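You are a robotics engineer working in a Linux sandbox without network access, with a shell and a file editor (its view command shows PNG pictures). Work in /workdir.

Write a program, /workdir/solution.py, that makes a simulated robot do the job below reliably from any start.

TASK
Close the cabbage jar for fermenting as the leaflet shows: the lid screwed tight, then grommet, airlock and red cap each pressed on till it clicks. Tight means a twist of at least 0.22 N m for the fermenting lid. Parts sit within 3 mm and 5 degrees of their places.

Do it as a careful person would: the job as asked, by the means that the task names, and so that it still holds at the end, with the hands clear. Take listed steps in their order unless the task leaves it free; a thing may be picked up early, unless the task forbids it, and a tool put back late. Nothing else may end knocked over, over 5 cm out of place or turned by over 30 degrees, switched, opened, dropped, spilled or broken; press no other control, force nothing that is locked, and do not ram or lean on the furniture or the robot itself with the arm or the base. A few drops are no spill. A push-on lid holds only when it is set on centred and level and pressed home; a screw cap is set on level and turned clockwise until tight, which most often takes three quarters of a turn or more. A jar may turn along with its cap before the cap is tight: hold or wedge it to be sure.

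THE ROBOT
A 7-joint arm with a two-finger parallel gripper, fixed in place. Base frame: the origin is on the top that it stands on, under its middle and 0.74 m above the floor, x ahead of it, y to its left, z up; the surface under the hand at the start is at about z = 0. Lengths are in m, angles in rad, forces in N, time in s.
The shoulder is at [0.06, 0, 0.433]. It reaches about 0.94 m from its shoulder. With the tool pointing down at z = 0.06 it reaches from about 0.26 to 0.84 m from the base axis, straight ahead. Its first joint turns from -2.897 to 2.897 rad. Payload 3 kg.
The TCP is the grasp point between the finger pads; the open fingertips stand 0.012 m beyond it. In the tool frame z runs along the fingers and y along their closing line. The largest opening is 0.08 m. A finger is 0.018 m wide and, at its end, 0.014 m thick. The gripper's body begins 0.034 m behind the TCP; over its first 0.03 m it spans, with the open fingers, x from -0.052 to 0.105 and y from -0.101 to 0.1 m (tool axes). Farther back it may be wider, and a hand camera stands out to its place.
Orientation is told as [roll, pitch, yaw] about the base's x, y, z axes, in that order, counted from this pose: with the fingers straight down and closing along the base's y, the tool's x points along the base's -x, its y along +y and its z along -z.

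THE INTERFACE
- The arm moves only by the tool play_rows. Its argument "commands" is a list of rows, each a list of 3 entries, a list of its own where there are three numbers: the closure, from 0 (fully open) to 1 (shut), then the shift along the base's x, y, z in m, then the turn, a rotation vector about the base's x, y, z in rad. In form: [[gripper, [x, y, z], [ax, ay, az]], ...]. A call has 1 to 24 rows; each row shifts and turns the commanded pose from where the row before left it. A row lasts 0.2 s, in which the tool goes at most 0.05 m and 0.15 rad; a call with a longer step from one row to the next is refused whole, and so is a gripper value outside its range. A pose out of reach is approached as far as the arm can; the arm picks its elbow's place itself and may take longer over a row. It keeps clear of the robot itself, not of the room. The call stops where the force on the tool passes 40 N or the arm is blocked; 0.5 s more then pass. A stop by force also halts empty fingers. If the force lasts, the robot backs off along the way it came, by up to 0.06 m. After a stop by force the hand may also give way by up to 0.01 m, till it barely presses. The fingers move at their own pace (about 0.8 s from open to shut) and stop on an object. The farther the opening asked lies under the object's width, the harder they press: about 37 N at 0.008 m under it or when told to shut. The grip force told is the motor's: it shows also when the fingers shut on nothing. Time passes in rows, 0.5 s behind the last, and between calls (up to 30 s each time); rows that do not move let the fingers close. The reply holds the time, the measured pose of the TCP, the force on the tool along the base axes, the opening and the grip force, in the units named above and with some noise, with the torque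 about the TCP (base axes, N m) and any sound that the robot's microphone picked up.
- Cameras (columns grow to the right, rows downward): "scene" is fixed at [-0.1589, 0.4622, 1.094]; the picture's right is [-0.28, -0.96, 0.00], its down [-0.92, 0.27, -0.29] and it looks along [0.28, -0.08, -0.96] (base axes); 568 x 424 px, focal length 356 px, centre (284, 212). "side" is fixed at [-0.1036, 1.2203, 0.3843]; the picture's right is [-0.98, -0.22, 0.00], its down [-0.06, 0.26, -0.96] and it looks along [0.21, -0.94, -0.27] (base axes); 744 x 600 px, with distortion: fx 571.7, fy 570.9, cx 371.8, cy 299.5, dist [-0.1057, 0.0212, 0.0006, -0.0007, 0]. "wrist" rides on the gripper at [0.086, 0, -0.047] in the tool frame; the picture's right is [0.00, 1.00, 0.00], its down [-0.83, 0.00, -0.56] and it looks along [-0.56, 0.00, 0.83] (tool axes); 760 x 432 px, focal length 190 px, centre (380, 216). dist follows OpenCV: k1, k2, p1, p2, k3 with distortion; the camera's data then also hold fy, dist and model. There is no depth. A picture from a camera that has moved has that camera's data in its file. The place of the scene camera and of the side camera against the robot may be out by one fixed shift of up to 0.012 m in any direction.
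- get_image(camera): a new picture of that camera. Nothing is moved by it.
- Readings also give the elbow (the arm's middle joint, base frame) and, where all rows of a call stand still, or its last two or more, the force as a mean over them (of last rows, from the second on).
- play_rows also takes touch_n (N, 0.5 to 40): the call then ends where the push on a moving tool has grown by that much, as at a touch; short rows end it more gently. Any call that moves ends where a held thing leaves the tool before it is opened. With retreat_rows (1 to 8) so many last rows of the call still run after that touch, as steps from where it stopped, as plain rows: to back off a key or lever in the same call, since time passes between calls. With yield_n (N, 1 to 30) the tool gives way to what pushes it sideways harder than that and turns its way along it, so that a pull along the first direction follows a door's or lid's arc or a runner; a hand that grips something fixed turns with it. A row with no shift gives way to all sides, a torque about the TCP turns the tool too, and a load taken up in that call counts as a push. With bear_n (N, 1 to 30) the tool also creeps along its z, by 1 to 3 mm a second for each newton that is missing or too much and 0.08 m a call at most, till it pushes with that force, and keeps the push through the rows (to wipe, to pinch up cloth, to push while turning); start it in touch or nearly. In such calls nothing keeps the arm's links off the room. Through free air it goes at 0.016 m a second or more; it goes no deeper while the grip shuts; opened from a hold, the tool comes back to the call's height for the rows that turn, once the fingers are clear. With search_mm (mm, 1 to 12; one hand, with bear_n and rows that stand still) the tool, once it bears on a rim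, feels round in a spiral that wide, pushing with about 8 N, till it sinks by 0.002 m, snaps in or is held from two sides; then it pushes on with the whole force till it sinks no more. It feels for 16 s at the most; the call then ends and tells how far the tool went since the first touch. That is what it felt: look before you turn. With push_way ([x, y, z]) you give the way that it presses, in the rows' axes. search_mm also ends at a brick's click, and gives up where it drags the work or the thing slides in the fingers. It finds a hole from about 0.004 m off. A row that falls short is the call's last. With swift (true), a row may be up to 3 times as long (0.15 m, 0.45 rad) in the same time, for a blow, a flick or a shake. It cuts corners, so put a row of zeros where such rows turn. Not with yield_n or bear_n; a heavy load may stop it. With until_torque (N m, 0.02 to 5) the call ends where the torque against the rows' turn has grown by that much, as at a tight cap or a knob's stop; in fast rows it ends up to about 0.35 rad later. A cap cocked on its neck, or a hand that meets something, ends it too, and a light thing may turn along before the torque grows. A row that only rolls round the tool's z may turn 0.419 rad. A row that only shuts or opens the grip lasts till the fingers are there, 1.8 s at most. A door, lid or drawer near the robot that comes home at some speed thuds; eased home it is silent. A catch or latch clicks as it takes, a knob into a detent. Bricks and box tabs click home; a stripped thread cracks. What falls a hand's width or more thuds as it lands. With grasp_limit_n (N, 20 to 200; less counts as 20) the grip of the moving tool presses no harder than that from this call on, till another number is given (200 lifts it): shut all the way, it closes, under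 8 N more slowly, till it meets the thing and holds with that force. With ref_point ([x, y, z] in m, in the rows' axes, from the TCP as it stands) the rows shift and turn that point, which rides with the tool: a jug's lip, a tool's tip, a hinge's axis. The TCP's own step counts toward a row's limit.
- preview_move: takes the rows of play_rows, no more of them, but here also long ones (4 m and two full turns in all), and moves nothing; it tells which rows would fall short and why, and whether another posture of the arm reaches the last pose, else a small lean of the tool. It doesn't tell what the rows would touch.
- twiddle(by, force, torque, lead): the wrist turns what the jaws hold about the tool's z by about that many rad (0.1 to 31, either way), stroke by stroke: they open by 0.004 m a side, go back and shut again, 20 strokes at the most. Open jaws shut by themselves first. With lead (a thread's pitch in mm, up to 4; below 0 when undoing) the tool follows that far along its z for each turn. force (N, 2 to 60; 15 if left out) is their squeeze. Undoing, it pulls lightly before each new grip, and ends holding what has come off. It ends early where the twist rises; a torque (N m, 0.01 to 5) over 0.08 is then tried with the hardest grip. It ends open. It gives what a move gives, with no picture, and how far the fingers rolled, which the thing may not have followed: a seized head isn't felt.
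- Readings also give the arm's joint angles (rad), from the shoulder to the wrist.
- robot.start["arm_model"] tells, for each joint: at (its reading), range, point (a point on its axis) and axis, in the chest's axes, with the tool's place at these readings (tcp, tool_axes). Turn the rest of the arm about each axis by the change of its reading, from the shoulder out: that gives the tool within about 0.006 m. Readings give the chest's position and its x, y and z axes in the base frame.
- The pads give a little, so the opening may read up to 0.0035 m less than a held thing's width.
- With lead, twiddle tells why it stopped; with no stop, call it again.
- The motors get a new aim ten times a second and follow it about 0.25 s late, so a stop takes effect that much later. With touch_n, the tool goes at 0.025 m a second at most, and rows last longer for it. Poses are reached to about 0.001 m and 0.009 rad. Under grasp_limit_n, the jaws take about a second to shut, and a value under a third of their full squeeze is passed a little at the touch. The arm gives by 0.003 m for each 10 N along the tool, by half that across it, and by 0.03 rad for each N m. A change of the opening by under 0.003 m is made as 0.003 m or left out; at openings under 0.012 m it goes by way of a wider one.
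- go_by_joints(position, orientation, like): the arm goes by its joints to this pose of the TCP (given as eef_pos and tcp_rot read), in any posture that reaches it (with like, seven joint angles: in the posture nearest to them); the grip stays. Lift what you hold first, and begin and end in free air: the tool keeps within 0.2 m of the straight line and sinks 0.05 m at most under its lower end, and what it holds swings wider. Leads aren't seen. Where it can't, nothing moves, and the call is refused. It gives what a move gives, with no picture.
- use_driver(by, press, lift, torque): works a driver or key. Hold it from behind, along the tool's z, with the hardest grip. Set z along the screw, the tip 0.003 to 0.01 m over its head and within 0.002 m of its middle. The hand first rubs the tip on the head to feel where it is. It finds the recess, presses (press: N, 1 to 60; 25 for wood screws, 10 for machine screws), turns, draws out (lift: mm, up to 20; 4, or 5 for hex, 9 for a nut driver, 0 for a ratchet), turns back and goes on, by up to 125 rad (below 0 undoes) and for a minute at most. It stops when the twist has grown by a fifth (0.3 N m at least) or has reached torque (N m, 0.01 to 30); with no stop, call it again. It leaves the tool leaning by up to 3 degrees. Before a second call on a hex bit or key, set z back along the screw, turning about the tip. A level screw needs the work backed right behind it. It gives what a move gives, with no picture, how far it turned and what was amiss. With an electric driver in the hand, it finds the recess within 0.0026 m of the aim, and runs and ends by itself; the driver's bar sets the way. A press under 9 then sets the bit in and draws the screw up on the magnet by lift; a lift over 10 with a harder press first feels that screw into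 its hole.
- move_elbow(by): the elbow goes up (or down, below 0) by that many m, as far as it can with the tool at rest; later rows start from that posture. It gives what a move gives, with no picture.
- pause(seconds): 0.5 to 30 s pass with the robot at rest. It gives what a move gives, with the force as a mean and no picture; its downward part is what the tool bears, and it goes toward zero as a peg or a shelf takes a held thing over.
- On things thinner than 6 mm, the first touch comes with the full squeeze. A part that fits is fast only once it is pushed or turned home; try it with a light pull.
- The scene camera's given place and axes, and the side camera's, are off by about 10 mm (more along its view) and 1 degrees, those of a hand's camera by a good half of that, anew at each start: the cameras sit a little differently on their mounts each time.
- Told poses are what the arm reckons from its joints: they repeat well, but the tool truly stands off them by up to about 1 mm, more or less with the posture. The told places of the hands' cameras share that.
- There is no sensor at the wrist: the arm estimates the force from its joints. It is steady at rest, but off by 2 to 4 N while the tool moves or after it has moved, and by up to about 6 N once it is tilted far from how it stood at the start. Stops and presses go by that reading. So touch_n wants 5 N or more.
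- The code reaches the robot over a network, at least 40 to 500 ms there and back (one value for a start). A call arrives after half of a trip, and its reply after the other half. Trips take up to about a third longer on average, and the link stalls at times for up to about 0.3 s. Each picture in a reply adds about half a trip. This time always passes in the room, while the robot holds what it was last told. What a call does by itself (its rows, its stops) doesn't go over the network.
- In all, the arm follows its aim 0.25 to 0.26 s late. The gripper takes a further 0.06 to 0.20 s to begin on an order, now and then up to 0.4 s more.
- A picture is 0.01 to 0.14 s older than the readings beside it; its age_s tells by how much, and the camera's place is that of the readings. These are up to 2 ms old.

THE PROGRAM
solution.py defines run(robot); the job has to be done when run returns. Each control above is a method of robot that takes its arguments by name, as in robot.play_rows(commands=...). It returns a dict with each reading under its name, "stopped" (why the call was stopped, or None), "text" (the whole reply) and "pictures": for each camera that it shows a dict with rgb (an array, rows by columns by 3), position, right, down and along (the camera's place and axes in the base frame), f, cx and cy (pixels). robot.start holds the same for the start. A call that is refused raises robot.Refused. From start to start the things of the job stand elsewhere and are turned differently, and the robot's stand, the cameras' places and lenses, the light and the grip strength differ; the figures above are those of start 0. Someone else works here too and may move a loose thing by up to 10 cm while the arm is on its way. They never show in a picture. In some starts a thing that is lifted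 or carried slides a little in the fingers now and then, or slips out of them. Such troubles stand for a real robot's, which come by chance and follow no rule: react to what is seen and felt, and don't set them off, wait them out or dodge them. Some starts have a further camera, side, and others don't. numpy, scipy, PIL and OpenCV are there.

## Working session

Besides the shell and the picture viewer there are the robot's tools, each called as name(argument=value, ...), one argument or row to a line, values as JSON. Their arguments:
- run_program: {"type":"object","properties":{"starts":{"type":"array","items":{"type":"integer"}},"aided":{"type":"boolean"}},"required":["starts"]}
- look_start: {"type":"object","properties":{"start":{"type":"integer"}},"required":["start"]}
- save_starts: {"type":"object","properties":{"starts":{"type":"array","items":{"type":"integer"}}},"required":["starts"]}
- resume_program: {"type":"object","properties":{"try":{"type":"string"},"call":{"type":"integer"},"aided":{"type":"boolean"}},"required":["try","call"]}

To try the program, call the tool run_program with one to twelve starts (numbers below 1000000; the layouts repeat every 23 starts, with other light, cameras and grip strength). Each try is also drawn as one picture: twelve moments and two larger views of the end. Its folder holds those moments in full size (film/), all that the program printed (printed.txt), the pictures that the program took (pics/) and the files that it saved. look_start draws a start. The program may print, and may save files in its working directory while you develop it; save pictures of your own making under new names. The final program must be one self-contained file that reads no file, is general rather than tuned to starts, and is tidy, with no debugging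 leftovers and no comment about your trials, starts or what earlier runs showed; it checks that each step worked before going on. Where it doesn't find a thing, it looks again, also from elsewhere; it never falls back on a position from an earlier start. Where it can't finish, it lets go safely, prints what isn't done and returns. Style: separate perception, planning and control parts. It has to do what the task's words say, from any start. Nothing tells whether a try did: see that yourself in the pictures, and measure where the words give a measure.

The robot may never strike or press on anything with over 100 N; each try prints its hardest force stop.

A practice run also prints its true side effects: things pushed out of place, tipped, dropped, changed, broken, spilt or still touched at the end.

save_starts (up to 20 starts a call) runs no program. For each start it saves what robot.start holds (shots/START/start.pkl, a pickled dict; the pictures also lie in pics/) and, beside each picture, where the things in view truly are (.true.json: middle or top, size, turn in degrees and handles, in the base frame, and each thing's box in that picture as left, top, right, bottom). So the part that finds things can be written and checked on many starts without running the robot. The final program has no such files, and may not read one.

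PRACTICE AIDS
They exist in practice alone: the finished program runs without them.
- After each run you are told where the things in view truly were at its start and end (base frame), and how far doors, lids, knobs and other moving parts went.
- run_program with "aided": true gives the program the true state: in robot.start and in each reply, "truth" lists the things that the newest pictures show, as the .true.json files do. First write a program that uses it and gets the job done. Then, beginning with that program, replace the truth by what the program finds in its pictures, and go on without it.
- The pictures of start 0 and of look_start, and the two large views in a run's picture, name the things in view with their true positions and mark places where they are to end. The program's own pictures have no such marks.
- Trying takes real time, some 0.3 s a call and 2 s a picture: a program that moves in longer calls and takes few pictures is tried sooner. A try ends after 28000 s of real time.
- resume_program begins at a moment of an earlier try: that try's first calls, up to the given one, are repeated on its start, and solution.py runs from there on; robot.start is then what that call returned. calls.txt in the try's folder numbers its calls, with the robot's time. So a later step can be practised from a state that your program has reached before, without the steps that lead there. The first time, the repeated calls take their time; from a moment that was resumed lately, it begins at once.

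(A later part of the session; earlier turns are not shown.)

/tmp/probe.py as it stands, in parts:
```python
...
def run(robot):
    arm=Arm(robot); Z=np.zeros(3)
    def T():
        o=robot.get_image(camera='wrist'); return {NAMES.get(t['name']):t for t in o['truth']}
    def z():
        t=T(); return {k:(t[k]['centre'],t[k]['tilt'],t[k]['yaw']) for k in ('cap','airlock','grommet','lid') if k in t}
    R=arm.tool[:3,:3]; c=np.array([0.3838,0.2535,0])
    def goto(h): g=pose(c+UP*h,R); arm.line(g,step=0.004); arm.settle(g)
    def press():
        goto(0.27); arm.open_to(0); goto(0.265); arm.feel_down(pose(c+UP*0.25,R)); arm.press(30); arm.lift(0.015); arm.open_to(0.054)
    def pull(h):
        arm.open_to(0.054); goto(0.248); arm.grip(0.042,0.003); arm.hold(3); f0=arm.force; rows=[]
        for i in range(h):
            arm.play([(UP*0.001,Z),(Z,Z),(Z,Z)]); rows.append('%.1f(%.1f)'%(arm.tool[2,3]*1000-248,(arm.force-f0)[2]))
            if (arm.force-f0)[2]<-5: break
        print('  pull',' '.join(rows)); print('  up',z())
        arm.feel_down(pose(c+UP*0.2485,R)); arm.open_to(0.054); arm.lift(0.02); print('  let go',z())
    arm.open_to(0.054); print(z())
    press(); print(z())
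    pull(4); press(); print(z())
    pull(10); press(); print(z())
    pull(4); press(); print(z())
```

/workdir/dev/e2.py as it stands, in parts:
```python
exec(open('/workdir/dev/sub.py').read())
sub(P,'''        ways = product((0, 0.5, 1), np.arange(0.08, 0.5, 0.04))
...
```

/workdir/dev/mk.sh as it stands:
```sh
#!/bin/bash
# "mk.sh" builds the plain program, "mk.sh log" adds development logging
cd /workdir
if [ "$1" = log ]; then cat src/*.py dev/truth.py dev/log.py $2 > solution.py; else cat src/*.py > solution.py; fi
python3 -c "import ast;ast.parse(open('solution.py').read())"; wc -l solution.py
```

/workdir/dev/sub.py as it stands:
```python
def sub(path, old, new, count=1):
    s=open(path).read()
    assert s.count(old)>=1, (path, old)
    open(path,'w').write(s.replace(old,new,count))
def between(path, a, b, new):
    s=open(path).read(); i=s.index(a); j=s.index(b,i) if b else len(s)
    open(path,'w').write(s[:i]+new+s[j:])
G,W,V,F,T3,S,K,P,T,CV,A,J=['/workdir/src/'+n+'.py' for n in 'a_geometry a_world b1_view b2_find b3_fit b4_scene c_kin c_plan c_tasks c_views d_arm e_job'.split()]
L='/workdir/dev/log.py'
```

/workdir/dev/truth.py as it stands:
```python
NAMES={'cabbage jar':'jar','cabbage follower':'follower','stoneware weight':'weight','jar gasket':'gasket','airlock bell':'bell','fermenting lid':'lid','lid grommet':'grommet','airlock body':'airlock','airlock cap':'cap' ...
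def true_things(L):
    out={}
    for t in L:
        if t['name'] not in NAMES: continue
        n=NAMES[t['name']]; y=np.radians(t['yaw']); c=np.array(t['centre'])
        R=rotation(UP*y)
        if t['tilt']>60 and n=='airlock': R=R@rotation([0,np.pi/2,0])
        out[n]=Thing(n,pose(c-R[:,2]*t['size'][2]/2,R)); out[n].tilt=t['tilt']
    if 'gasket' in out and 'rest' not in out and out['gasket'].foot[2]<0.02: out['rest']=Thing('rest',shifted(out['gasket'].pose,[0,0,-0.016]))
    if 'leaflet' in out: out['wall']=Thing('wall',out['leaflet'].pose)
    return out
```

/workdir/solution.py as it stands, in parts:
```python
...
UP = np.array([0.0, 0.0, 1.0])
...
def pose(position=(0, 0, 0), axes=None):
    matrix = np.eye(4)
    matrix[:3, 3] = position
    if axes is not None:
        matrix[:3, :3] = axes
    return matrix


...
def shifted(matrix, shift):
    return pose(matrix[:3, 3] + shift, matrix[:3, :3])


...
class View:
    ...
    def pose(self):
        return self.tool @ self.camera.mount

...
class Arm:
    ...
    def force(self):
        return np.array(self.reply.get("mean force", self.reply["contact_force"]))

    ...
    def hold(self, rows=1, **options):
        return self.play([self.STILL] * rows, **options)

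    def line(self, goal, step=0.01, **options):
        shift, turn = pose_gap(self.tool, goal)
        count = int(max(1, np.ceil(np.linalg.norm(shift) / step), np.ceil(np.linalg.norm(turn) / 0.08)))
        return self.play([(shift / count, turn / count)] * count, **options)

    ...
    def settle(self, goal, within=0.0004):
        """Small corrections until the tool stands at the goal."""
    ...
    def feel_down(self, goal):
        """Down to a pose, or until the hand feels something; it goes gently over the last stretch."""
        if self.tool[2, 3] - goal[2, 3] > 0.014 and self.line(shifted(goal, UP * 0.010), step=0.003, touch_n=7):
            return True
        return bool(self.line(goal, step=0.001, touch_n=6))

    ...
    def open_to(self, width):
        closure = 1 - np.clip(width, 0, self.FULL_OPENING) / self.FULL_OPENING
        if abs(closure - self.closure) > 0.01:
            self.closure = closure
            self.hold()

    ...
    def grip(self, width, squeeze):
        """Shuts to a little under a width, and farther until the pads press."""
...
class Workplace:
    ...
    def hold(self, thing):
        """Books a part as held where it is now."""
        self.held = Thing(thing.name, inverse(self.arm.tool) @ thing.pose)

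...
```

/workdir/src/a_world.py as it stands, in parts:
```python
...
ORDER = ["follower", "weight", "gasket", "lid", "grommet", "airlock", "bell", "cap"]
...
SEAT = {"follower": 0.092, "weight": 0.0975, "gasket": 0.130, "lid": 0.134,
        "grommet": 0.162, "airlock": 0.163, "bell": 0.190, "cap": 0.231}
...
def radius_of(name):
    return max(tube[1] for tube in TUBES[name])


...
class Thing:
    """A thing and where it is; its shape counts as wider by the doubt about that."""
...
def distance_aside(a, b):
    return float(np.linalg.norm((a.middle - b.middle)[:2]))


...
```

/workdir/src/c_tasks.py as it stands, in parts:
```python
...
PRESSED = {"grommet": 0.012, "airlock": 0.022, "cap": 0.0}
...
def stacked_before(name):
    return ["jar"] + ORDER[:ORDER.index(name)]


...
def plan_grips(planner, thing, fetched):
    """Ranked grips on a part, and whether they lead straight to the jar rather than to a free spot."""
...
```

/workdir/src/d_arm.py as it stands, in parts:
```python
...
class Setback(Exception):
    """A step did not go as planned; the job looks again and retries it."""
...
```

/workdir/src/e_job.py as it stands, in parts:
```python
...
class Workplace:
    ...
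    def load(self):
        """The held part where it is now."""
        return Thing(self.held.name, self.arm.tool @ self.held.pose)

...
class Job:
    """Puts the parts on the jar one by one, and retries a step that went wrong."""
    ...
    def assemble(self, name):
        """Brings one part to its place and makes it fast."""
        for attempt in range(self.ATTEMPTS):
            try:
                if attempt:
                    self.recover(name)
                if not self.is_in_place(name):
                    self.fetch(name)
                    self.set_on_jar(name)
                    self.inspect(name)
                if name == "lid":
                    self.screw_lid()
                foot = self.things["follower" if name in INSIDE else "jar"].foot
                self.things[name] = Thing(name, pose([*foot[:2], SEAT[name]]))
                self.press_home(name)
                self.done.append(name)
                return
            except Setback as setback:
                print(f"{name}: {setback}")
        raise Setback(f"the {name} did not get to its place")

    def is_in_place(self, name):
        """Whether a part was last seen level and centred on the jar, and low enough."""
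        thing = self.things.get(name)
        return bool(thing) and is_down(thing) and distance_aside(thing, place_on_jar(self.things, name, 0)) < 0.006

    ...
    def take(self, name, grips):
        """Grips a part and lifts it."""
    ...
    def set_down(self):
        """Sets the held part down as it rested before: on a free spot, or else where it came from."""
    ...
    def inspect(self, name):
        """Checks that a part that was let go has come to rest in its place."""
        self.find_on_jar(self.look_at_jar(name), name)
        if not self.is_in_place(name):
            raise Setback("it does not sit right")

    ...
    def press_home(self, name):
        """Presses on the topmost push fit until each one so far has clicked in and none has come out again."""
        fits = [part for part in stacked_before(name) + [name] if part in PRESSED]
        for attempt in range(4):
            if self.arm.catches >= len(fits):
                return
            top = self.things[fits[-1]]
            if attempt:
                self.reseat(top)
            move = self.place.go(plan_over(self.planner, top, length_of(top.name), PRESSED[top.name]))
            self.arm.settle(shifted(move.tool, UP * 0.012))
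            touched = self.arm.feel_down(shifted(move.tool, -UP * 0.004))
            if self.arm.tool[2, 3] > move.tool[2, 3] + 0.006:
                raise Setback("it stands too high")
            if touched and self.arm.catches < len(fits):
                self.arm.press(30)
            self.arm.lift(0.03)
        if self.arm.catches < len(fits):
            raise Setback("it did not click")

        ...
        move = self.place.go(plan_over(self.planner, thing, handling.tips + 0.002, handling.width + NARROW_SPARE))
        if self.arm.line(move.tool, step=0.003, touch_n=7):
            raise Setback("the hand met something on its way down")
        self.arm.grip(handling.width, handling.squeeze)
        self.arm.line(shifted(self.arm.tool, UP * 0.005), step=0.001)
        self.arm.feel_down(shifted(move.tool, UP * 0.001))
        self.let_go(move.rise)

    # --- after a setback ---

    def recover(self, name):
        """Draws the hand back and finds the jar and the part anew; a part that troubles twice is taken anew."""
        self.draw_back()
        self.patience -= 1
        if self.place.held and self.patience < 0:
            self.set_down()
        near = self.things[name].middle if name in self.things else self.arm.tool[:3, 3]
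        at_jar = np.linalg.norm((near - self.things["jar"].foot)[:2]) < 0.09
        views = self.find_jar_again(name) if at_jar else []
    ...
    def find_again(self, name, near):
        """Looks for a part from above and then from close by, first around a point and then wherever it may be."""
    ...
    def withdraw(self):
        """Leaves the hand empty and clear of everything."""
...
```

resume_program(
  try="062_start70",
  call=681,
  aided=true,
)

```text
start 70: the program ran to its end; ended at 1448 s after 193 calls; force stops 0; side effects: none; picture: runs/063_start70/film.png
truly, at the start (base frame, m): cabbage jar middle [0.384, 0.254, 0.075], turned 30.0 degrees; cabbage follower middle [0.68, 0.282, 0.023], turned -153.0 degrees; stoneware weight middle [0.711, 0.521, 0.014], turned -83.0 degrees; jar gasket middle [0.768, 0.095, 0.018], turned -128.0 degrees; airlock bell middle [0.329, -0.219, 0.018], turned -61.0 degrees; fermenting lid middle [0.497, -0.05, 0.019], turned -173.0 degrees; lid grommet middle [0.3, -0.158, 0.009], turned 38.0 degrees; airlock body middle [0.575, 0.158, 0.018], turned -15.0 degrees; airlock cap middle [0.427, -0.173, 0.006], turned -139.0 degrees; sauerkraut leaflet middle [0.516, -0.338, 0.133], turned -137.0 degrees; airlock block middle [0.318, 0.021, 0.012], turned -135.0 degrees
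truly, at the end (base frame, m): cabbage jar middle [0.383, 0.254, 0.075], turned 27.0 degrees; cabbage follower middle [0.383, 0.253, 0.115], turned -33.0 degrees; stoneware weight middle [0.383, 0.253, 0.111], turned -116.0 degrees; jar gasket middle [0.383, 0.253, 0.132], turned -148.0 degrees; airlock bell middle [0.382, 0.254, 0.208], turned -132.0 degrees; fermenting lid middle [0.383, 0.254, 0.153], turned -86.0 degrees; lid grommet middle [0.384, 0.254, 0.171], turned 107.0 degrees; airlock body middle [0.384, 0.254, 0.201], turned 39.0 degrees; airlock cap middle [0.384, 0.254, 0.237], turned 0.0 degrees; airlock block middle [0.318, 0.021, 0.012], turned -135.0 degrees
': ([0.383, 0.254, 0.171], 0, 104.0), 'lid': ([0.383, 0.254, 0.153], 0, -86.0)}
  pull 1.5(-0.2) 2.3(-1.6) 3.3(-0.4) 4.0(-0.4)
  up {'cap': ([0.383, 0.254, 0.241], 0, -3.0), 'airlock': ([0.383, 0.254, 0.205], 0, 36.0), 'grommet': ([0.383, 0.254, 0.175], 0, 104.0), 'lid': ([0.383, 0.254, 0.153], 0, -86.0)}
  let go {'cap': ([0.384, 0.254, 0.239], 0, -2.0), 'airlock': ([0.384, 0.254, 0.202], 0, 37.0), 'grommet': ([0.384, 0.254, 0.172], 0, 105.0), 'lid': ([0.383, 0.254, 0.153], 0, -86.0)}
   press from 0.2564 0.0(3) 0.1(4) 0.2(6) 0.2(6) 0.3(8) 0.3(10) 0.4(13) 0.4(13) 0.5(15) 0.5(17) 0.6(18) 0.6(19) 0.9(21) 1.9(21) 1.9(21) 1.9(23) 1.9(25) 2.0(27) 2.0(27) 2.0(30) 2.0(32) 2.1(34) 1.8(17) 0.7(-1)
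{'cap': ([0.384, 0.254, 0.237], 0, -2.0), 'airlock': ([0.384, 0.254, 0.201], 0, 37.0), 'grommet': ([0.384, 0.254, 0.171], 0, 105.0), 'lid': ([0.383, 0.254, 0.153], 0, -86.0)}
  pull 1.6(1.1) 2.1(-1.6) 3.0(-0.7) 3.9(-1.2) 5.0(-0.7) 5.7(-1.1) 6.9(-1.0) 7.7(-1.1) 8.5(-1.6) 9.9(-1.6)
  up {'cap': ([0.384, 0.253, 0.247], 0, -2.0), 'airlock': ([0.384, 0.253, 0.211], 0, 37.0), 'grommet': ([0.383, 0.253, 0.181], 0, 105.0), 'lid': ([0.383, 0.254, 0.153], 0, -86.0)}
  let go {'cap': ([0.383, 0.253, 0.239], 0, -1.0), 'airlock': ([0.383, 0.253, 0.202], 0, 37.0), 'grommet': ([0.383, 0.253, 0.172], 0, 105.0), 'lid': ([0.383, 0.254, 0.153], 0, -86.0)}
   press from 0.2564 -0.1(1) 0.1(2) 0.3(6) 0.3(6) 0.4(8) 0.4(10) 0.4(12) 0.4(12) 0.5(15) 0.6(18) 0.7(18) 0.8(19) 1.0(22) 1.9(22) 1.9(24) 2.0(25) 2.0(27) 2.0(28) 2.0(30) 2.0(30) 2.1(32) 1.8(14) 0.7(0)
{'cap': ([0.383, 0.254, 0.237], 0, -1.0), 'airlock': ([0.383, 0.254, 0.201], 0, 37.0), 'grommet': ([0.383, 0.254, 0.171], 0, 105.0), 'lid': ([0.383, 0.254, 0.153], 0, -86.0)}
  pull 1.5(0.9) 2.3(0.3) 3.3(-0.7) 4.0(-1.0)
  up {'cap': ([0.383, 0.254, 0.241], 0, -1.0), 'airlock': ([0.383, 0.254, 0.205], 0, 38.0), 'grommet': ([0.383, 0.253, 0.175], 0, 105.0), 'lid': ([0.383, 0.254, 0.153], 0, -86.0)}
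  let go {'cap': ([0.383, 0.254, 0.239], 0, 0.0), 'airlock': ([0.383, 0.254, 0.202], 0, 38.0), 'grommet': ([0.383, 0.254, 0.172], 0, 106.0), 'lid': ([0.383, 0.254, 0.153], 0, -86.0)}
   press from 0.2562 0.0(2) 0.1(3) 0.2(5) 0.2(6) 0.3(8) 0.2(10) 0.2(12) 0.3(13) 0.3(16) 0.4(18) 0.4(18) 0.5(20) 1.0(21) 1.5(22) 1.5(22) 1.5(25) 1.6(27) 1.6(29) 1.6(32) 1.6(32) 1.7(34) 1.4(15) 0.1(0)
{'cap': ([0.384, 0.254, 0.237], 0, 0.0), 'airlock': ([0.384, 0.254, 0.201], 0, 39.0), 'grommet': ([0.384, 0.254, 0.171], 0, 107.0), 'lid': ([0.383, 0.254, 0.153], 0, -86.0)}
```

```bash
cd /workdir; python3 - <<'EOF'
s=open('/tmp/probe.py').read()
head=s[:s.index("    arm.open_to(0.054); print(z())")]
open('/tmp/probe_head.py','w').write(head)
open('/tmp/probe.py','w').write(head+'''
    def lift(h):
        arm.open_to(0.054); goto(0.248); arm.grip(0.042,0.003); arm.line(shifted(arm.tool,UP*h),step=0.001); arm.hold(3)
        print('  lifted',arm.force.round(1)); arm.feel_down(pose(c+UP*0.2485,R)); arm.open_to(0.054); arm.lift(0.02)
    def bear(off,way,w=0):
        goto(0.27); arm.open_to(w); g=pose(c+off+UP*0.263,R); arm.line(g); arm.settle(g); arm.feel_down(shifted(g,-UP*0.012))
        out=[]
        for f in (15,24,30):
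            arm.hold(6,bear_n=f,push_way=way); out.append((arm.reply['eef_pos'],arm.reply['contact_force']))
        print('bear',off,way,w,out[-1]); arm.hold(4,bear_n=5); arm.lift(0.015)
    lift(0.004)
    bear(Z,[0,0,-1]); print(z()['grommet'])
    lift(0.004)
    bear(Z,[-0.1,0,-1],0.02)
    lift(0.004)
    bear(Z,[0,0.1,-1],0.02)
    lift(0.004)
    bear(Z,[0,-0.1,-1],0.02)
    lift(0.004)
    bear(Z,[0.1,0,-1],0.02)
    lift(0.004); print(z()['grommet'])
    print('grip and push')
    arm.open_to(0.054); goto(0.248); arm.grip(0.042,0.008)
    for f in (15,24,30):
        arm.hold(6,bear_n=f); print(arm.reply['eef_pos'],arm.reply['contact_force'])
    arm.hold(4,bear_n=3); arm.open_to(0.054); arm.lift(0.02); print(z()['grommet'])
''')
EOF
cat src/*.py dev/truth.py /tmp/probe.py > solution.py
```

```text
(no output)
```

resume_program(
  try="062_start70",
  call=681,
  aided=true,
)

```text
start 70: the program ran to its end; ended at 1411 s after 153 calls; force stops 0; side effects: none; picture: runs/064_start70/film.png
truly, at the start (base frame, m): cabbage jar middle [0.384, 0.254, 0.075], turned 30.0 degrees; cabbage follower middle [0.68, 0.282, 0.023], turned -153.0 degrees; stoneware weight middle [0.711, 0.521, 0.014], turned -83.0 degrees; jar gasket middle [0.768, 0.095, 0.018], turned -128.0 degrees; airlock bell middle [0.329, -0.219, 0.018], turned -61.0 degrees; fermenting lid middle [0.497, -0.05, 0.019], turned -173.0 degrees; lid grommet middle [0.3, -0.158, 0.009], turned 38.0 degrees; airlock body middle [0.575, 0.158, 0.018], turned -15.0 degrees; airlock cap middle [0.427, -0.173, 0.006], turned -139.0 degrees; sauerkraut leaflet middle [0.516, -0.338, 0.133], turned -137.0 degrees; airlock block middle [0.318, 0.021, 0.012], turned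 -135.0 degrees
truly, at the end (base frame, m): cabbage jar middle [0.383, 0.254, 0.075], turned 27.0 degrees; cabbage follower middle [0.383, 0.253, 0.115], turned -33.0 degrees; stoneware weight middle [0.383, 0.254, 0.111], turned -116.0 degrees; jar gasket middle [0.383, 0.253, 0.132], turned -148.0 degrees; airlock bell middle [0.382, 0.254, 0.208], turned -131.0 degrees; fermenting lid middle [0.384, 0.254, 0.153], turned -86.0 degrees; lid grommet middle [0.384, 0.254, 0.171], turned 107.0 degrees; airlock body middle [0.384, 0.254, 0.201], turned 39.0 degrees; airlock cap middle [0.384, 0.254, 0.237], turned 1.0 degrees; airlock block middle [0.318, 0.021, 0.012], turned -135.0 degrees
  lifted [-0.2 -0.7 -0.9]
bear [0. 0. 0.] [0, 0, -1] 0 ([0.3858, 0.2549, 0.2544], [-3.8, -3.6, 30.9])
([0.384, 0.254, 0.171], 0, 105.0)
  lifted [0.5 1.2 0.7]
bear [0. 0. 0.] [-0.1, 0, -1] 0.02 ([0.3847, 0.2547, 0.2544], [-2.6, -4.4, 32.6])
  lifted [-1.1 -0.5 -0.2]
bear [0. 0. 0.] [0, 0.1, -1] 0.02 ([0.3853, 0.2559, 0.2548], [-4.6, -5.3, 29.3])
  lifted [-0.5  0.   0.6]
bear [0. 0. 0.] [0, -0.1, -1] 0.02 ([0.3853, 0.2541, 0.2544], [-4.9, -2.3, 32.5])
  lifted [-0.1  0.9 -0.1]
bear [0. 0. 0.] [0.1, 0, -1] 0.02 ([0.3863, 0.2551, 0.2547], [-7.6, -3.4, 30.9])
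  lifted [ 0.4 -0.3 -0.4]
([0.384, 0.253, 0.172], 0, 107.0)
grip and push
[0.3845, 0.2542, 0.2472] [-1.9, -1.3, 14.7]
[0.3846, 0.2542, 0.246] [-4.3, -3.9, 23.7]
[0.3849, 0.2543, 0.2459] [-5.1, -2.9, 29.9]
([0.384, 0.254, 0.171], 0, 107.0)
```

```bash
cd /workdir; cp /tmp/probe_head.py /tmp/probe.py; cat >> /tmp/probe.py <<'EOF'
    print(z())
    arm.open_to(0.054); goto(0.2495); arm.grip(0.042,0.003); arm.line(shifted(arm.tool,UP*0.012),step=0.001); arm.lift(0.04); print('cap off',z())
    spot=np.array([0.497,-0.05,0]); arm.line(pose(spot+UP*0.30,R),step=0.02); arm.line(pose(spot+UP*0.04,R),step=0.02); arm.feel_down(pose(spot+UP*0.014,R)); arm.open_to(0.054); arm.line(pose(spot+UP*0.30,R),step=0.02)
    arm.line(pose(c+UP*0.30,R),step=0.02)
    def press2():
        goto(0.27); arm.open_to(0.022); goto(0.262); arm.feel_down(pose(c+UP*0.248,R)); arm.press(30); arm.lift(0.015); arm.open_to(0.05)
    press2(); print(z())
    for _ in range(2):
        goto(0.233); arm.grip(0.036,0.003); arm.line(shifted(arm.tool,UP*0.005),step=0.001); arm.hold(3); print(arm.force); arm.feel_down(pose(c+UP*0.234,R)); arm.open_to(0.05); arm.lift(0.03); print(z())
        press2(); print(z())
EOF
cat src/*.py dev/truth.py /tmp/probe.py > solution.py
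```

```text
(no output)
```

resume_program(
  try="062_start70",
  call=652,
  aided=true,
)

```text
start 70: the program ran to its end; ended at 1336 s after 132 calls; force stops 0; side effects: none; picture: runs/065_start70/film.png
truly, at the start (base frame, m): cabbage jar middle [0.384, 0.254, 0.075], turned 30.0 degrees; cabbage follower middle [0.68, 0.282, 0.023], turned -153.0 degrees; stoneware weight middle [0.711, 0.521, 0.014], turned -83.0 degrees; jar gasket middle [0.768, 0.095, 0.018], turned -128.0 degrees; airlock bell middle [0.329, -0.219, 0.018], turned -61.0 degrees; fermenting lid middle [0.497, -0.05, 0.019], turned -173.0 degrees; lid grommet middle [0.3, -0.158, 0.009], turned 38.0 degrees; airlock body middle [0.575, 0.158, 0.018], turned -15.0 degrees; airlock cap middle [0.427, -0.173, 0.006], turned -139.0 degrees; sauerkraut leaflet middle [0.516, -0.338, 0.133], turned -137.0 degrees; airlock block middle [0.318, 0.021, 0.012], turned -135.0 degrees
truly, at the end (base frame, m): cabbage jar middle [0.383, 0.254, 0.075], turned 27.0 degrees; cabbage follower middle [0.383, 0.253, 0.115], turned -33.0 degrees; stoneware weight middle [0.383, 0.253, 0.111], turned -116.0 degrees; jar gasket middle [0.383, 0.252, 0.132], turned -148.0 degrees; airlock bell middle [0.382, 0.254, 0.208], turned -135.0 degrees; fermenting lid middle [0.383, 0.254, 0.153], turned -86.0 degrees; lid grommet middle [0.383, 0.254, 0.171], turned 104.0 degrees; airlock body middle [0.383, 0.254, 0.201], turned 36.0 degrees; airlock cap middle [0.497, -0.051, 0.006], turned -2.0 degrees; airlock block middle [0.318, 0.021, 0.012], turned -135.0 degrees
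{'cap': ([0.384, 0.253, 0.24], 0, -2.0), 'airlock': ([0.383, 0.253, 0.202], 0, 36.0), 'grommet': ([0.383, 0.253, 0.172], 0, 104.0), 'lid': ([0.383, 0.254, 0.153], 0, -86.0)}
cap off {'cap': ([0.384, 0.253, 0.292], 0, -2.0), 'airlock': ([0.383, 0.253, 0.202], 0, 36.0), 'grommet': ([0.383, 0.253, 0.172], 0, 104.0), 'lid': ([0.383, 0.254, 0.153], 0, -86.0)}
   HEARD snap 1218.1 [0.3831, 0.254, 0.2519] [-1.7, -0.7, 19.8]
   press from 0.2532 -0.1(0) 0.0(2) 0.1(5) 0.1(5) 0.1(8) 0.2(10) 0.3(12) 0.3(12) 0.3(14) 0.4(16) 0.5(19) 0.5(19) 1.3(20) 1.1(10) 0.4(-0)
{'cap': ([0.497, -0.051, 0.006], 0, -2.0), 'airlock': ([0.383, 0.254, 0.201], 0, 37.0), 'grommet': ([0.383, 0.254, 0.171], 0, 105.0), 'lid': ([0.383, 0.254, 0.153], 0, -86.0)}
   HEARD pop 1228.8 [0.3844, 0.2534, 0.2327] [-0.2, -0.9, 1.5]
[ 0.59 -0.42  0.31]
{'cap': ([0.497, -0.051, 0.006], 0, -2.0), 'airlock': ([0.384, 0.253, 0.202], 0, 36.0), 'grommet': ([0.384, 0.253, 0.172], 0, 104.0), 'lid': ([0.383, 0.254, 0.153], 0, -86.0)}
   HEARD snap 1271.5 [0.3838, 0.2532, 0.2518] [-0.9, -1.0, 18.4]
   press from 0.2534 -0.1(2) 0.1(4) 0.2(5) 0.2(5) 0.5(8) 0.5(10) 0.6(13) 0.6(12) 0.6(14) 0.7(16) 0.8(18) 0.8(18) 1.6(18) 1.6(10) 0.5(0)
{'cap': ([0.497, -0.051, 0.006], 0, -2.0), 'airlock': ([0.383, 0.254, 0.201], 0, 36.0), 'grommet': ([0.383, 0.254, 0.171], 0, 104.0), 'lid': ([0.383, 0.254, 0.153], 0, -86.0)}
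   HEARD pop 1286.6 [0.3839, 0.2531, 0.2326] [-1.7, 0.9, 0.0]
[-0.77 -0.52 -0.46]
{'cap': ([0.497, -0.051, 0.006], 0, -2.0), 'airlock': ([0.383, 0.253, 0.202], 0, 36.0), 'grommet': ([0.383, 0.253, 0.172], 0, 104.0), 'lid': ([0.383, 0.254, 0.153], 0, -86.0)}
   HEARD snap 1329.8 [0.3838, 0.2533, 0.252] [-2.1, -0.7, 19.6]
   press from 0.2532 0.0(3) 0.2(4) 0.2(6) 0.2(6) 0.1(9) 0.1(11) 0.2(14) 0.2(13) 0.2(15) 0.3(17) 0.3(20) 0.3(20) 1.2(19) 1.1(10) 0.3(-0)
{'cap': ([0.497, -0.051, 0.006], 0, -2.0), 'airlock': ([0.383, 0.254, 0.201], 0, 36.0), 'grommet': ([0.383, 0.254, 0.171], 0, 104.0), 'lid': ([0.383, 0.254, 0.153], 0, -86.0)}
```

```bash
cd /workdir; python3 - <<'EOF'
exec(open('/workdir/dev/sub.py').read())
sub(J,'''                    self.recover(name)
                if not self.is_in_place(name):
''','''                    self.recover(name)
                if self.is_loose_under(name):
                    self.mend_under(name)
                if not self.is_in_place(name):
''')
sub(J,'''        if not self.is_in_place(name):
            raise Setback("it does not sit right")
''','''        if not self.is_in_place(name):
            raise Setback("it does not sit right")
        if self.is_loose_under(name):
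            raise Setback("a catch under it has come out")
''')
sub(J,'''    # --- after a setback ---

''','''    def is_loose_under(self, name):
        """Whether the last part is due while a catch under it is out; once that part is on, no other one takes."""
        return name == ORDER[-1] and self.arm.catches < len(PRESSED) - 1

    def mend_under(self, name):
        """Clears a part away from the jar, and presses home what has come loose there."""
        part = self.things.get(name)
        if part and distance_aside(part, self.things["jar"]) < radius_of("jar"):
            self.take(name, plan_grips(self.planner, part, fetched=True)[0])
        if self.place.held:
            self.set_down()
            self.find_again(name, self.things[name].middle)
        self.press_home(stacked_before(name)[-1])

    # --- after a setback ---

''')
EOF
ls shots | tr '\n' ' '; grep -n "def plan_over" -A14 src/c_views.py; sed -n 1,40p src/b1_view.py; cat dev/probe_miss.py
```

```text
0 1 10 11 12 13 14 15 16 17 18 19 2 20 21 22 3 4 5 6 7 8 9 19:def plan_overview(planner, bearing, opening):
20-    """Views in many directions over the table, which show how the camera sits on the hand."""
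21-    stations = [(0.5, -100, -20), (0.5, -50, 0), (0.55, 0, -30), (0.5, 50, 0), (0.5, 100, -20), (0.42, 0, 10)]
22-    return [plan_view(planner, bearing, reach, 0.34, yaw, lean, opening) for reach, yaw, lean in stations]
23-
24-
25-def plan_close_views(planner, point, height, yaws, opening):
26-    """Views down on a point from several sides."""
27-    reach = np.clip(np.hypot(*point[:2]), 0.36, 0.7)
28-    return [plan_view(planner, bearing_of(point), reach, height, yaw, -12, opening) for yaw in yaws]
29-
30-
31-def plan_end_view(planner, thing, opening):
32-    """Ranked moves to look at either end of a lying part."""
33-    return planner.rank([Move(leaning_tool(thing.middle + UP * height, bearing_of(end * thing.axis), lean), opening,
--
38:def plan_over(planner, thing, height, opening):
39-    """Ranked moves of the upright tool onto a part's axis, with the fingertips so high over its lower end."""
40-    place = thing.foot + thing.axis * (height + FINGERTIP)
41-    moves = [Move(leaning_tool(place, azimuth), opening, 0.03) for azimuth in np.radians(np.arange(0, 360, 10))]
42-    return planner.rank(moves, [thing.name])
43-
44-
# =============================================================================
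# Perception
# =============================================================================

class Camera:
    """The hand camera: its lens, its told place on the tool and a measured correction of that."""

    def __init__(self, picture, tool):
        focal = picture["f"]
        self.lens = np.array([[focal, 0, picture["cx"] - 0.5], [0, focal, picture["cy"] - 0.5], [0, 0, 1]])
        self.told_mount = inverse(tool) @ self.told_pose(picture)
        self.correction = np.eye(4)

    @staticmethod
    def told_pose(picture):
        axes = np.array([picture["right"], picture["down"], picture["along"]]).T
        return pose(picture["position"], Rotation.from_matrix(axes).as_matrix())

    @property
    def mount(self):
        return self.told_mount @ self.correction

    def pixels(self, points):
        """Pixels of points that are given in the camera's own axes."""
        return points[..., :2] / np.maximum(points[..., 2:], 0.005) * self.lens[0, 0] + self.lens[:2, 2]


class Grid:
    """Cells on a level plane; columns run along x and rows along y."""

    def __init__(self, middle, half_width, step):
        count = 2 * int(half_width / step) + 1
        self.step, self.size = step, (count, count)
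        self.corner = np.asarray(middle, float)[:2] - step * (count // 2)
        self.x, self.y = np.meshgrid(*(self.corner[:, None] + step * np.arange(count)))

    def points(self, height):
        return np.dstack([self.x, self.y, np.full_like(self.x, height)])



_su2=Workplace.survey
def _survey2(self):
    _su2(self); self.things.pop('grommet')
Workplace.survey=_survey2
_cr=Job.confirm_rest; _once=set()
def _confirm(job,name):
    if name in ('airlock','gasket') and name not in _once:
        _once.add(name); raise Setback('FORCED')
    return _cr(job,name)
Job.confirm_rest=_confirm
```

save_starts(
  starts=[70],
)

```text
shots/70: start.pkl, pics/000_scene.true.json, pics/000_wrist.true.json, pics/000_side.true.json
```

```bash
cd /workdir; cat > dev/probe_mend.py <<'EOF'

_n.append(1)
def run(robot):
    now=robot.start
    class R:
        def __getattr__(s,k): return getattr(robot,k)
    r=R(); r.start=_pickle.load(open('/workdir/shots/70/start.pkl','rb'))
    job=Job(r); job.arm.reply=now; job.arm.closure=1-job.arm.opening/0.08
    corr,th=_pickle.load(open('/workdir/runs/062_start70/state.pkl','rb'))
    job.place.camera.correction=corr
    for k,p in th.items():
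        if k not in ORDER and not k.startswith(('clutter','stranger')): job.things[k]=Thing(k,p)
    print(list(th))
    job.place.known_table=[p[:3,3] for k,p in th.items() if k!='wall']
    for k in ['jar']+ORDER: job.things[k]=Thing(k,pose([0.3838,0.2533,SEAT.get(k,0)]))
    job.done=ORDER[:-1]; job.arm.catches=1
    job.arm.lift(0.028)
    try:
        try: job.inspect('cap')
        except Setback as s: print('cap:',s); job.recover('cap')
        job.assemble('cap'); print('closed',job.arm.catches)
    except Setback as s: print('Stopped',s)
    job.withdraw(); print(' '*1900+'.')
EOF
grep -n "def read_table" -A42 src/b4_scene.py | grep -n "Thing(" ; python3 - <<'EOF'
import pickle
c,t=pickle.load(open('/workdir/runs/062_start70/state.pkl','rb')); print(list(t))
EOF
dev/mk.sh log dev/probe_mend.py
```

```text
15:235-        things["wall"] = Thing("wall", things["leaflet"].pose)
['leaflet', 'jar', 'lid', 'follower', 'cap', 'bell', 'gasket', 'rest', 'block', 'weight', 'airlock', 'grommet', 'wall']
2142 solution.py
```

resume_program(
  try="062_start70",
  call=652,
  aided=true,
)

```text
start 70: the program ran to its end; ended at 1399 s after 152 calls; force stops 0; side effects: none; picture: runs/067_start70/film.png
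truly, at the start (base frame, m): cabbage jar middle [0.384, 0.254, 0.075], turned 30.0 degrees; cabbage follower middle [0.68, 0.282, 0.023], turned -153.0 degrees; stoneware weight middle [0.711, 0.521, 0.014], turned -83.0 degrees; jar gasket middle [0.768, 0.095, 0.018], turned -128.0 degrees; airlock bell middle [0.329, -0.219, 0.018], turned -61.0 degrees; fermenting lid middle [0.497, -0.05, 0.019], turned -173.0 degrees; lid grommet middle [0.3, -0.158, 0.009], turned 38.0 degrees; airlock body middle [0.575, 0.158, 0.018], turned -15.0 degrees; airlock cap middle [0.427, -0.173, 0.006], turned -139.0 degrees; sauerkraut leaflet middle [0.516, -0.338, 0.133], turned -137.0 degrees; airlock block middle [0.318, 0.021, 0.012], turned -135.0 degrees
truly, at the end (base frame, m): cabbage jar middle [0.383, 0.254, 0.075], turned 27.0 degrees; cabbage follower middle [0.383, 0.253, 0.115], turned -33.0 degrees; stoneware weight middle [0.383, 0.253, 0.111], turned -116.0 degrees; jar gasket middle [0.383, 0.253, 0.132], turned -148.0 degrees; airlock bell middle [0.381, 0.254, 0.208], turned -135.0 degrees; fermenting lid middle [0.383, 0.254, 0.153], turned -86.0 degrees; lid grommet middle [0.383, 0.254, 0.171], turned 104.0 degrees; airlock body middle [0.383, 0.254, 0.201], turned 36.0 degrees; airlock cap middle [0.383, 0.254, 0.238], turned -5.0 degrees; airlock block middle [0.318, 0.021, 0.012], turned -135.0 degrees
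stopped in row 13: the force on the tool changed by as much as was ask
let_go t 1358.8 [0.3842 0.2541 0.2521]
   HEARD snap t 1360.0 [0.3843, 0.254, 0.2523] [0.2, 0.8, 0.7]
inspect cap t 1362.0 [0.3845 0.2544 0.28  ]
  pic 19 fit cap 1 conf 0.64 moved [ 0.1 -0.1 -0.7] err [-0.  -0.   0.3] tilt 1/0 w 0.0800
press_home cap t 1372.2 [0.383  0.253  0.3049]
   HEARD snap t 1387.7 [0.3838, 0.2533, 0.2562] [0.9, 0.8, 1.9]
   stop t 1387.7 [0.3838, 0.2533, 0.2562] [0.9, 0.8, 1.9] stopped in row 8: the force on the tool changed by as much as was aske
closed 3
withdraw t 1389.9 [0.3833 0.2529 0.2859]
                                                                                                                                                                                                                                                                                                                                                                                                                                                                                                                                                                                                                                                                                                                                                                                                                                                                                                                                                                                                                                                                                                                                                                                                                                                                                                                                                                                                                                                                                                                                                                                                                                                                                                                                                                                                                                                                          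                                                                                                  .
```

```bash
cd /workdir; cut -c1-200 runs/067_start70/printed.txt | grep -v "^ *\.*$"
```

```text
['leaflet', 'jar', 'lid', 'follower', 'cap', 'bell', 'gasket', 'rest', 'block', 'weight', 'airlock', 'grommet', 'wall']
inspect cap t 1147.7 [0.3849 0.2539 0.2781]
  pic 2 fit cap 1 conf 0.72 moved [ 0.  -0.5  0.2] err [-0.2 -0.2 -0.8] tilt 1/0 w 0.0800
cap: a catch under it has come out
recover cap t 1158.3 [0.384  0.2529 0.305 ]
find_jar_again cap t 1161.7 [0.3842 0.2536 0.3555]
  pic 4 stack airlock conf [0.6] moved [-0.  -0.3  0. ] err [0.8 0.  0. ] tilt 0/0
  pic 4 fit cap 1 conf 0.69 moved [-0.1 -0.3  0.1] err [-0.4 -0.3 -0.9] tilt 1/0 w 0.0800
take cap t 1173.2 [0.3839 0.2531 0.3055]
  pic 5 fit cap 1 conf 0.86 moved [ 0.2  0.1 -0.8] err [-0.1 -0.2 -1.8] tilt 1/0 w 0.0620
  pic 6 fit cap 1 conf 0.86 moved [-0.2 -1.7  1.3] err [ 0.5 -0.9 -0.4] tilt 2/1 w 0.0415
set_down t 1199.5 [0.3835 0.253  0.317 ]
  pic 7 fit cap 1 conf 0.79 moved [0.6 0.3 0.2] err [-0.2  0.4  0.1] tilt 0/1 w 0.0415
let_go t 1220.1 [ 0.4615 -0.1201  0.0132]
find_again cap t 1225.1 [ 0.4613 -0.1198  0.0828]
  pic 10 fallen cap (array([ 0.461, -0.12 ,  0.006]), 'err [-0.1  0.9  0. ] tilt 0/0')
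  pic 13 fallen cap (array([ 0.461, -0.12 ,  0.006]), 'err [-0.2  0.7  0. ] tilt 0/0')
  pic 11 rim 0.02
  pic 12 rim 0.01
  pic 13 rim 0.03
  right way err [-0.2  0.7  0. ] tilt 0/0
press_home bell t 1265.8 [ 0.4613 -0.12    0.0764]
   stop t 1290.7 [0.3835, 0.2533, 0.2533] [-0.1, -0.1, 0.5] stopped in row 10: the force on the tool changed by as much as was ask
   HEARD snap t 1308.9 [0.3832, 0.2536, 0.2518] [-2.7, 0.2, 20.6]
   press 0.0(-0,+0,0) 0.1(-1,-0,2) 0.1(-0,+0,5) 0.1(-0,+1,5) 0.2(-1,+1,8) 0.2(-1,+1,10) 0.4(-1,-0,12) 0.4(-1,+1,12) 0.4(-1,+1,14) 0.5(-2,+1,16) 0.6(-2,-0,20) 0.6(-0,+1,20) 1.5(-2,+2,21) 1.4(-1,+2,11) 
take cap t 1313.9 [0.3834 0.2537 0.283 ]
  pic 14 fit cap 1 conf 0.87 moved [0.1 1.  0. ] err [-0.1  1.7  0. ] tilt 0/0 w 0.0621
  pic 15 fit cap 1 conf 0.70 moved [0.3 0.1 0. ] err [0.2 1.8 0. ] tilt 0/0 w 0.0410
set_on_jar cap t 1341.4 [ 0.4607 -0.1198  0.0852]
  pic 16 fit cap 1 conf 0.81 moved [-0.6 -0.3  0.8] err [-0.7 -0.1  0.5] tilt 0/0 w 0.0410
  pic 16 stack airlock conf [0.62] moved [-0.9  0.4  0. ] err [-0.1 -0.6  1. ] tilt 0/0
  pic 17 fit cap 1 conf 0.80 moved [ 0.2 -0.4 -0.3] err [-1.4 -0.2  0.3] tilt 0/0 w 0.0410
  pic 17 stack airlock conf [0.65] moved [ 0.  -0.3  0. ] err [-0.1 -0.9  1. ] tilt 0/0
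   HEARD pop t 1358.8 [0.3842, 0.2541, 0.2521] [0.0, 0.1, 0.6]
   stop t 1358.8 [0.3842, 0.2541, 0.2521] [0.0, 0.1, 0.6] stopped in row 13: the force on the tool changed by as much as was ask
let_go t 1358.8 [0.3842 0.2541 0.2521]
   HEARD snap t 1360.0 [0.3843, 0.254, 0.2523] [0.2, 0.8, 0.7]
inspect cap t 1362.0 [0.3845 0.2544 0.28  ]
  pic 19 fit cap 1 conf 0.64 moved [ 0.1 -0.1 -0.7] err [-0.  -0.   0.3] tilt 1/0 w 0.0800
press_home cap t 1372.2 [0.383  0.253  0.3049]
   HEARD snap t 1387.7 [0.3838, 0.2533, 0.2562] [0.9, 0.8, 1.9]
   stop t 1387.7 [0.3838, 0.2533, 0.2562] [0.9, 0.8, 1.9] stopped in row 8: the force on the tool changed by as much as was aske
closed 3
withdraw t 1389.9 [0.3833 0.2529 0.2859]
```

```bash
cd /workdir; python3 - <<'EOF'
exec(open('/workdir/dev/sub.py').read())
sub(J,'''        if self.is_loose_under(name):
            raise Setback("a catch under it has come out")

''','''
''')
sub(J,'''                return
            top = self.things[fits[-1]]
''','''                return
            if self.is_loose_under(name):
                raise Setback("a catch under it has come out")
            top = self.things[fits[-1]]
''')
sub(J,'''            if touched and self.arm.catches < len(fits):
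''','''            if touched and self.arm.catches < len(fits) and not self.is_loose_under(name):
''')
EOF
grep -n "def inspect" -A8 src/e_job.py; cat src/a_geometry.py | head -40; cat /tmp/lint.py
```

```text
287:    def inspect(self, name):
288-        """Checks that a part that was let go has come to rest in its place."""
289-        self.find_on_jar(self.look_at_jar(name), name)
290-        if not self.is_in_place(name):
291-            raise Setback("it does not sit right")
292-
293-    def look_at_jar(self, name):
294-        height = max(HANDLING[name].rest + length_of(name), 0.15) + 0.06
295-        return self.place.look_at(self.things["jar"].foot, height, (-60, 60))
"""Closes the cabbage jar as its leaflet shows.

Order of assembly: follower, weight, gasket, lid, grommet, airlock, bell, red cap.

Geometry     poses, and the shapes of the things.
Perception   finds things in the hand camera's pictures: roughly by their tint, then exactly by their edges.
Planning     chooses holds, postures and paths that keep clear of everything.
Control      moves the arm, grips, presses and twists.
The job      takes each part to the jar, checks it by sight, touch and sound, and retries what went wrong.

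Poses are 4 x 4 matrices in the base frame; lengths are in metres.
"""
from contextlib import suppress
from dataclasses import dataclass, field, replace
from functools import cached_property
from itertools import pairwise, product

import cv2
import numpy as np
from scipy.spatial.transform import Rotation

# =============================================================================
# Geometry
# =============================================================================

UP = np.array([0.0, 0.0, 1.0])
TOOL_DOWN = np.diag([-1.0, 1.0, -1.0])


def unit(v):
    v = np.asarray(v, float)
    return v / np.maximum(np.linalg.norm(v, axis=-1, keepdims=True), 1e-12)


def rotation(vector):
    return Rotation.from_rotvec(vector).as_matrix()


def rotation_vector(matrix):
    return Rotation.from_matrix(matrix).as_rotvec()
import ast,re,collections
src=open('/workdir/solution.py').read(); t=ast.parse(src)
names=collections.Counter(re.findall(r'[A-Za-z_]\w*',src))
defs=set()
for n in ast.walk(t):
    if isinstance(n,(ast.FunctionDef,ast.ClassDef)): defs.add(n.name)
    if isinstance(n,ast.Name) and isinstance(n.ctx,ast.Store): defs.add(n.id)
    if isinstance(n,ast.Attribute) and isinstance(n.ctx,ast.Store): defs.add(n.attr)
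    if isinstance(n,ast.alias): defs.add(n.asname or n.name)
print('once:',[d for d in defs if names[d]<2])
for f in ast.walk(t):
    if isinstance(f,ast.FunctionDef):
        used={n.id for n in ast.walk(f) if isinstance(n,ast.Name) and isinstance(n.ctx,ast.Load)}
        st={n.id for n in ast.walk(f) if isinstance(n,ast.Name) and isinstance(n.ctx,ast.Store)}|{a.arg for a in f.args.args}
        un=[x for x in st-used if x not in('_','self')]
        if un: print('unused in',f.name,un)
for i,l in enumerate(src.splitlines(),1):
    if len(l)>120: print(i,len(l),l.strip()[:130])
print('no docstring:',[f.name for f in ast.walk(t) if isinstance(f,(ast.FunctionDef,ast.ClassDef)) and not ast.get_docstring(f) and f.end_lineno-f.lineno>5])
print('blank runs',[m.start() for m in re.finditer(r'\n{4,}',src)], 'tight defs',re.findall(r'[^\n]\n\n?(?:def|class) \w+',src))
```

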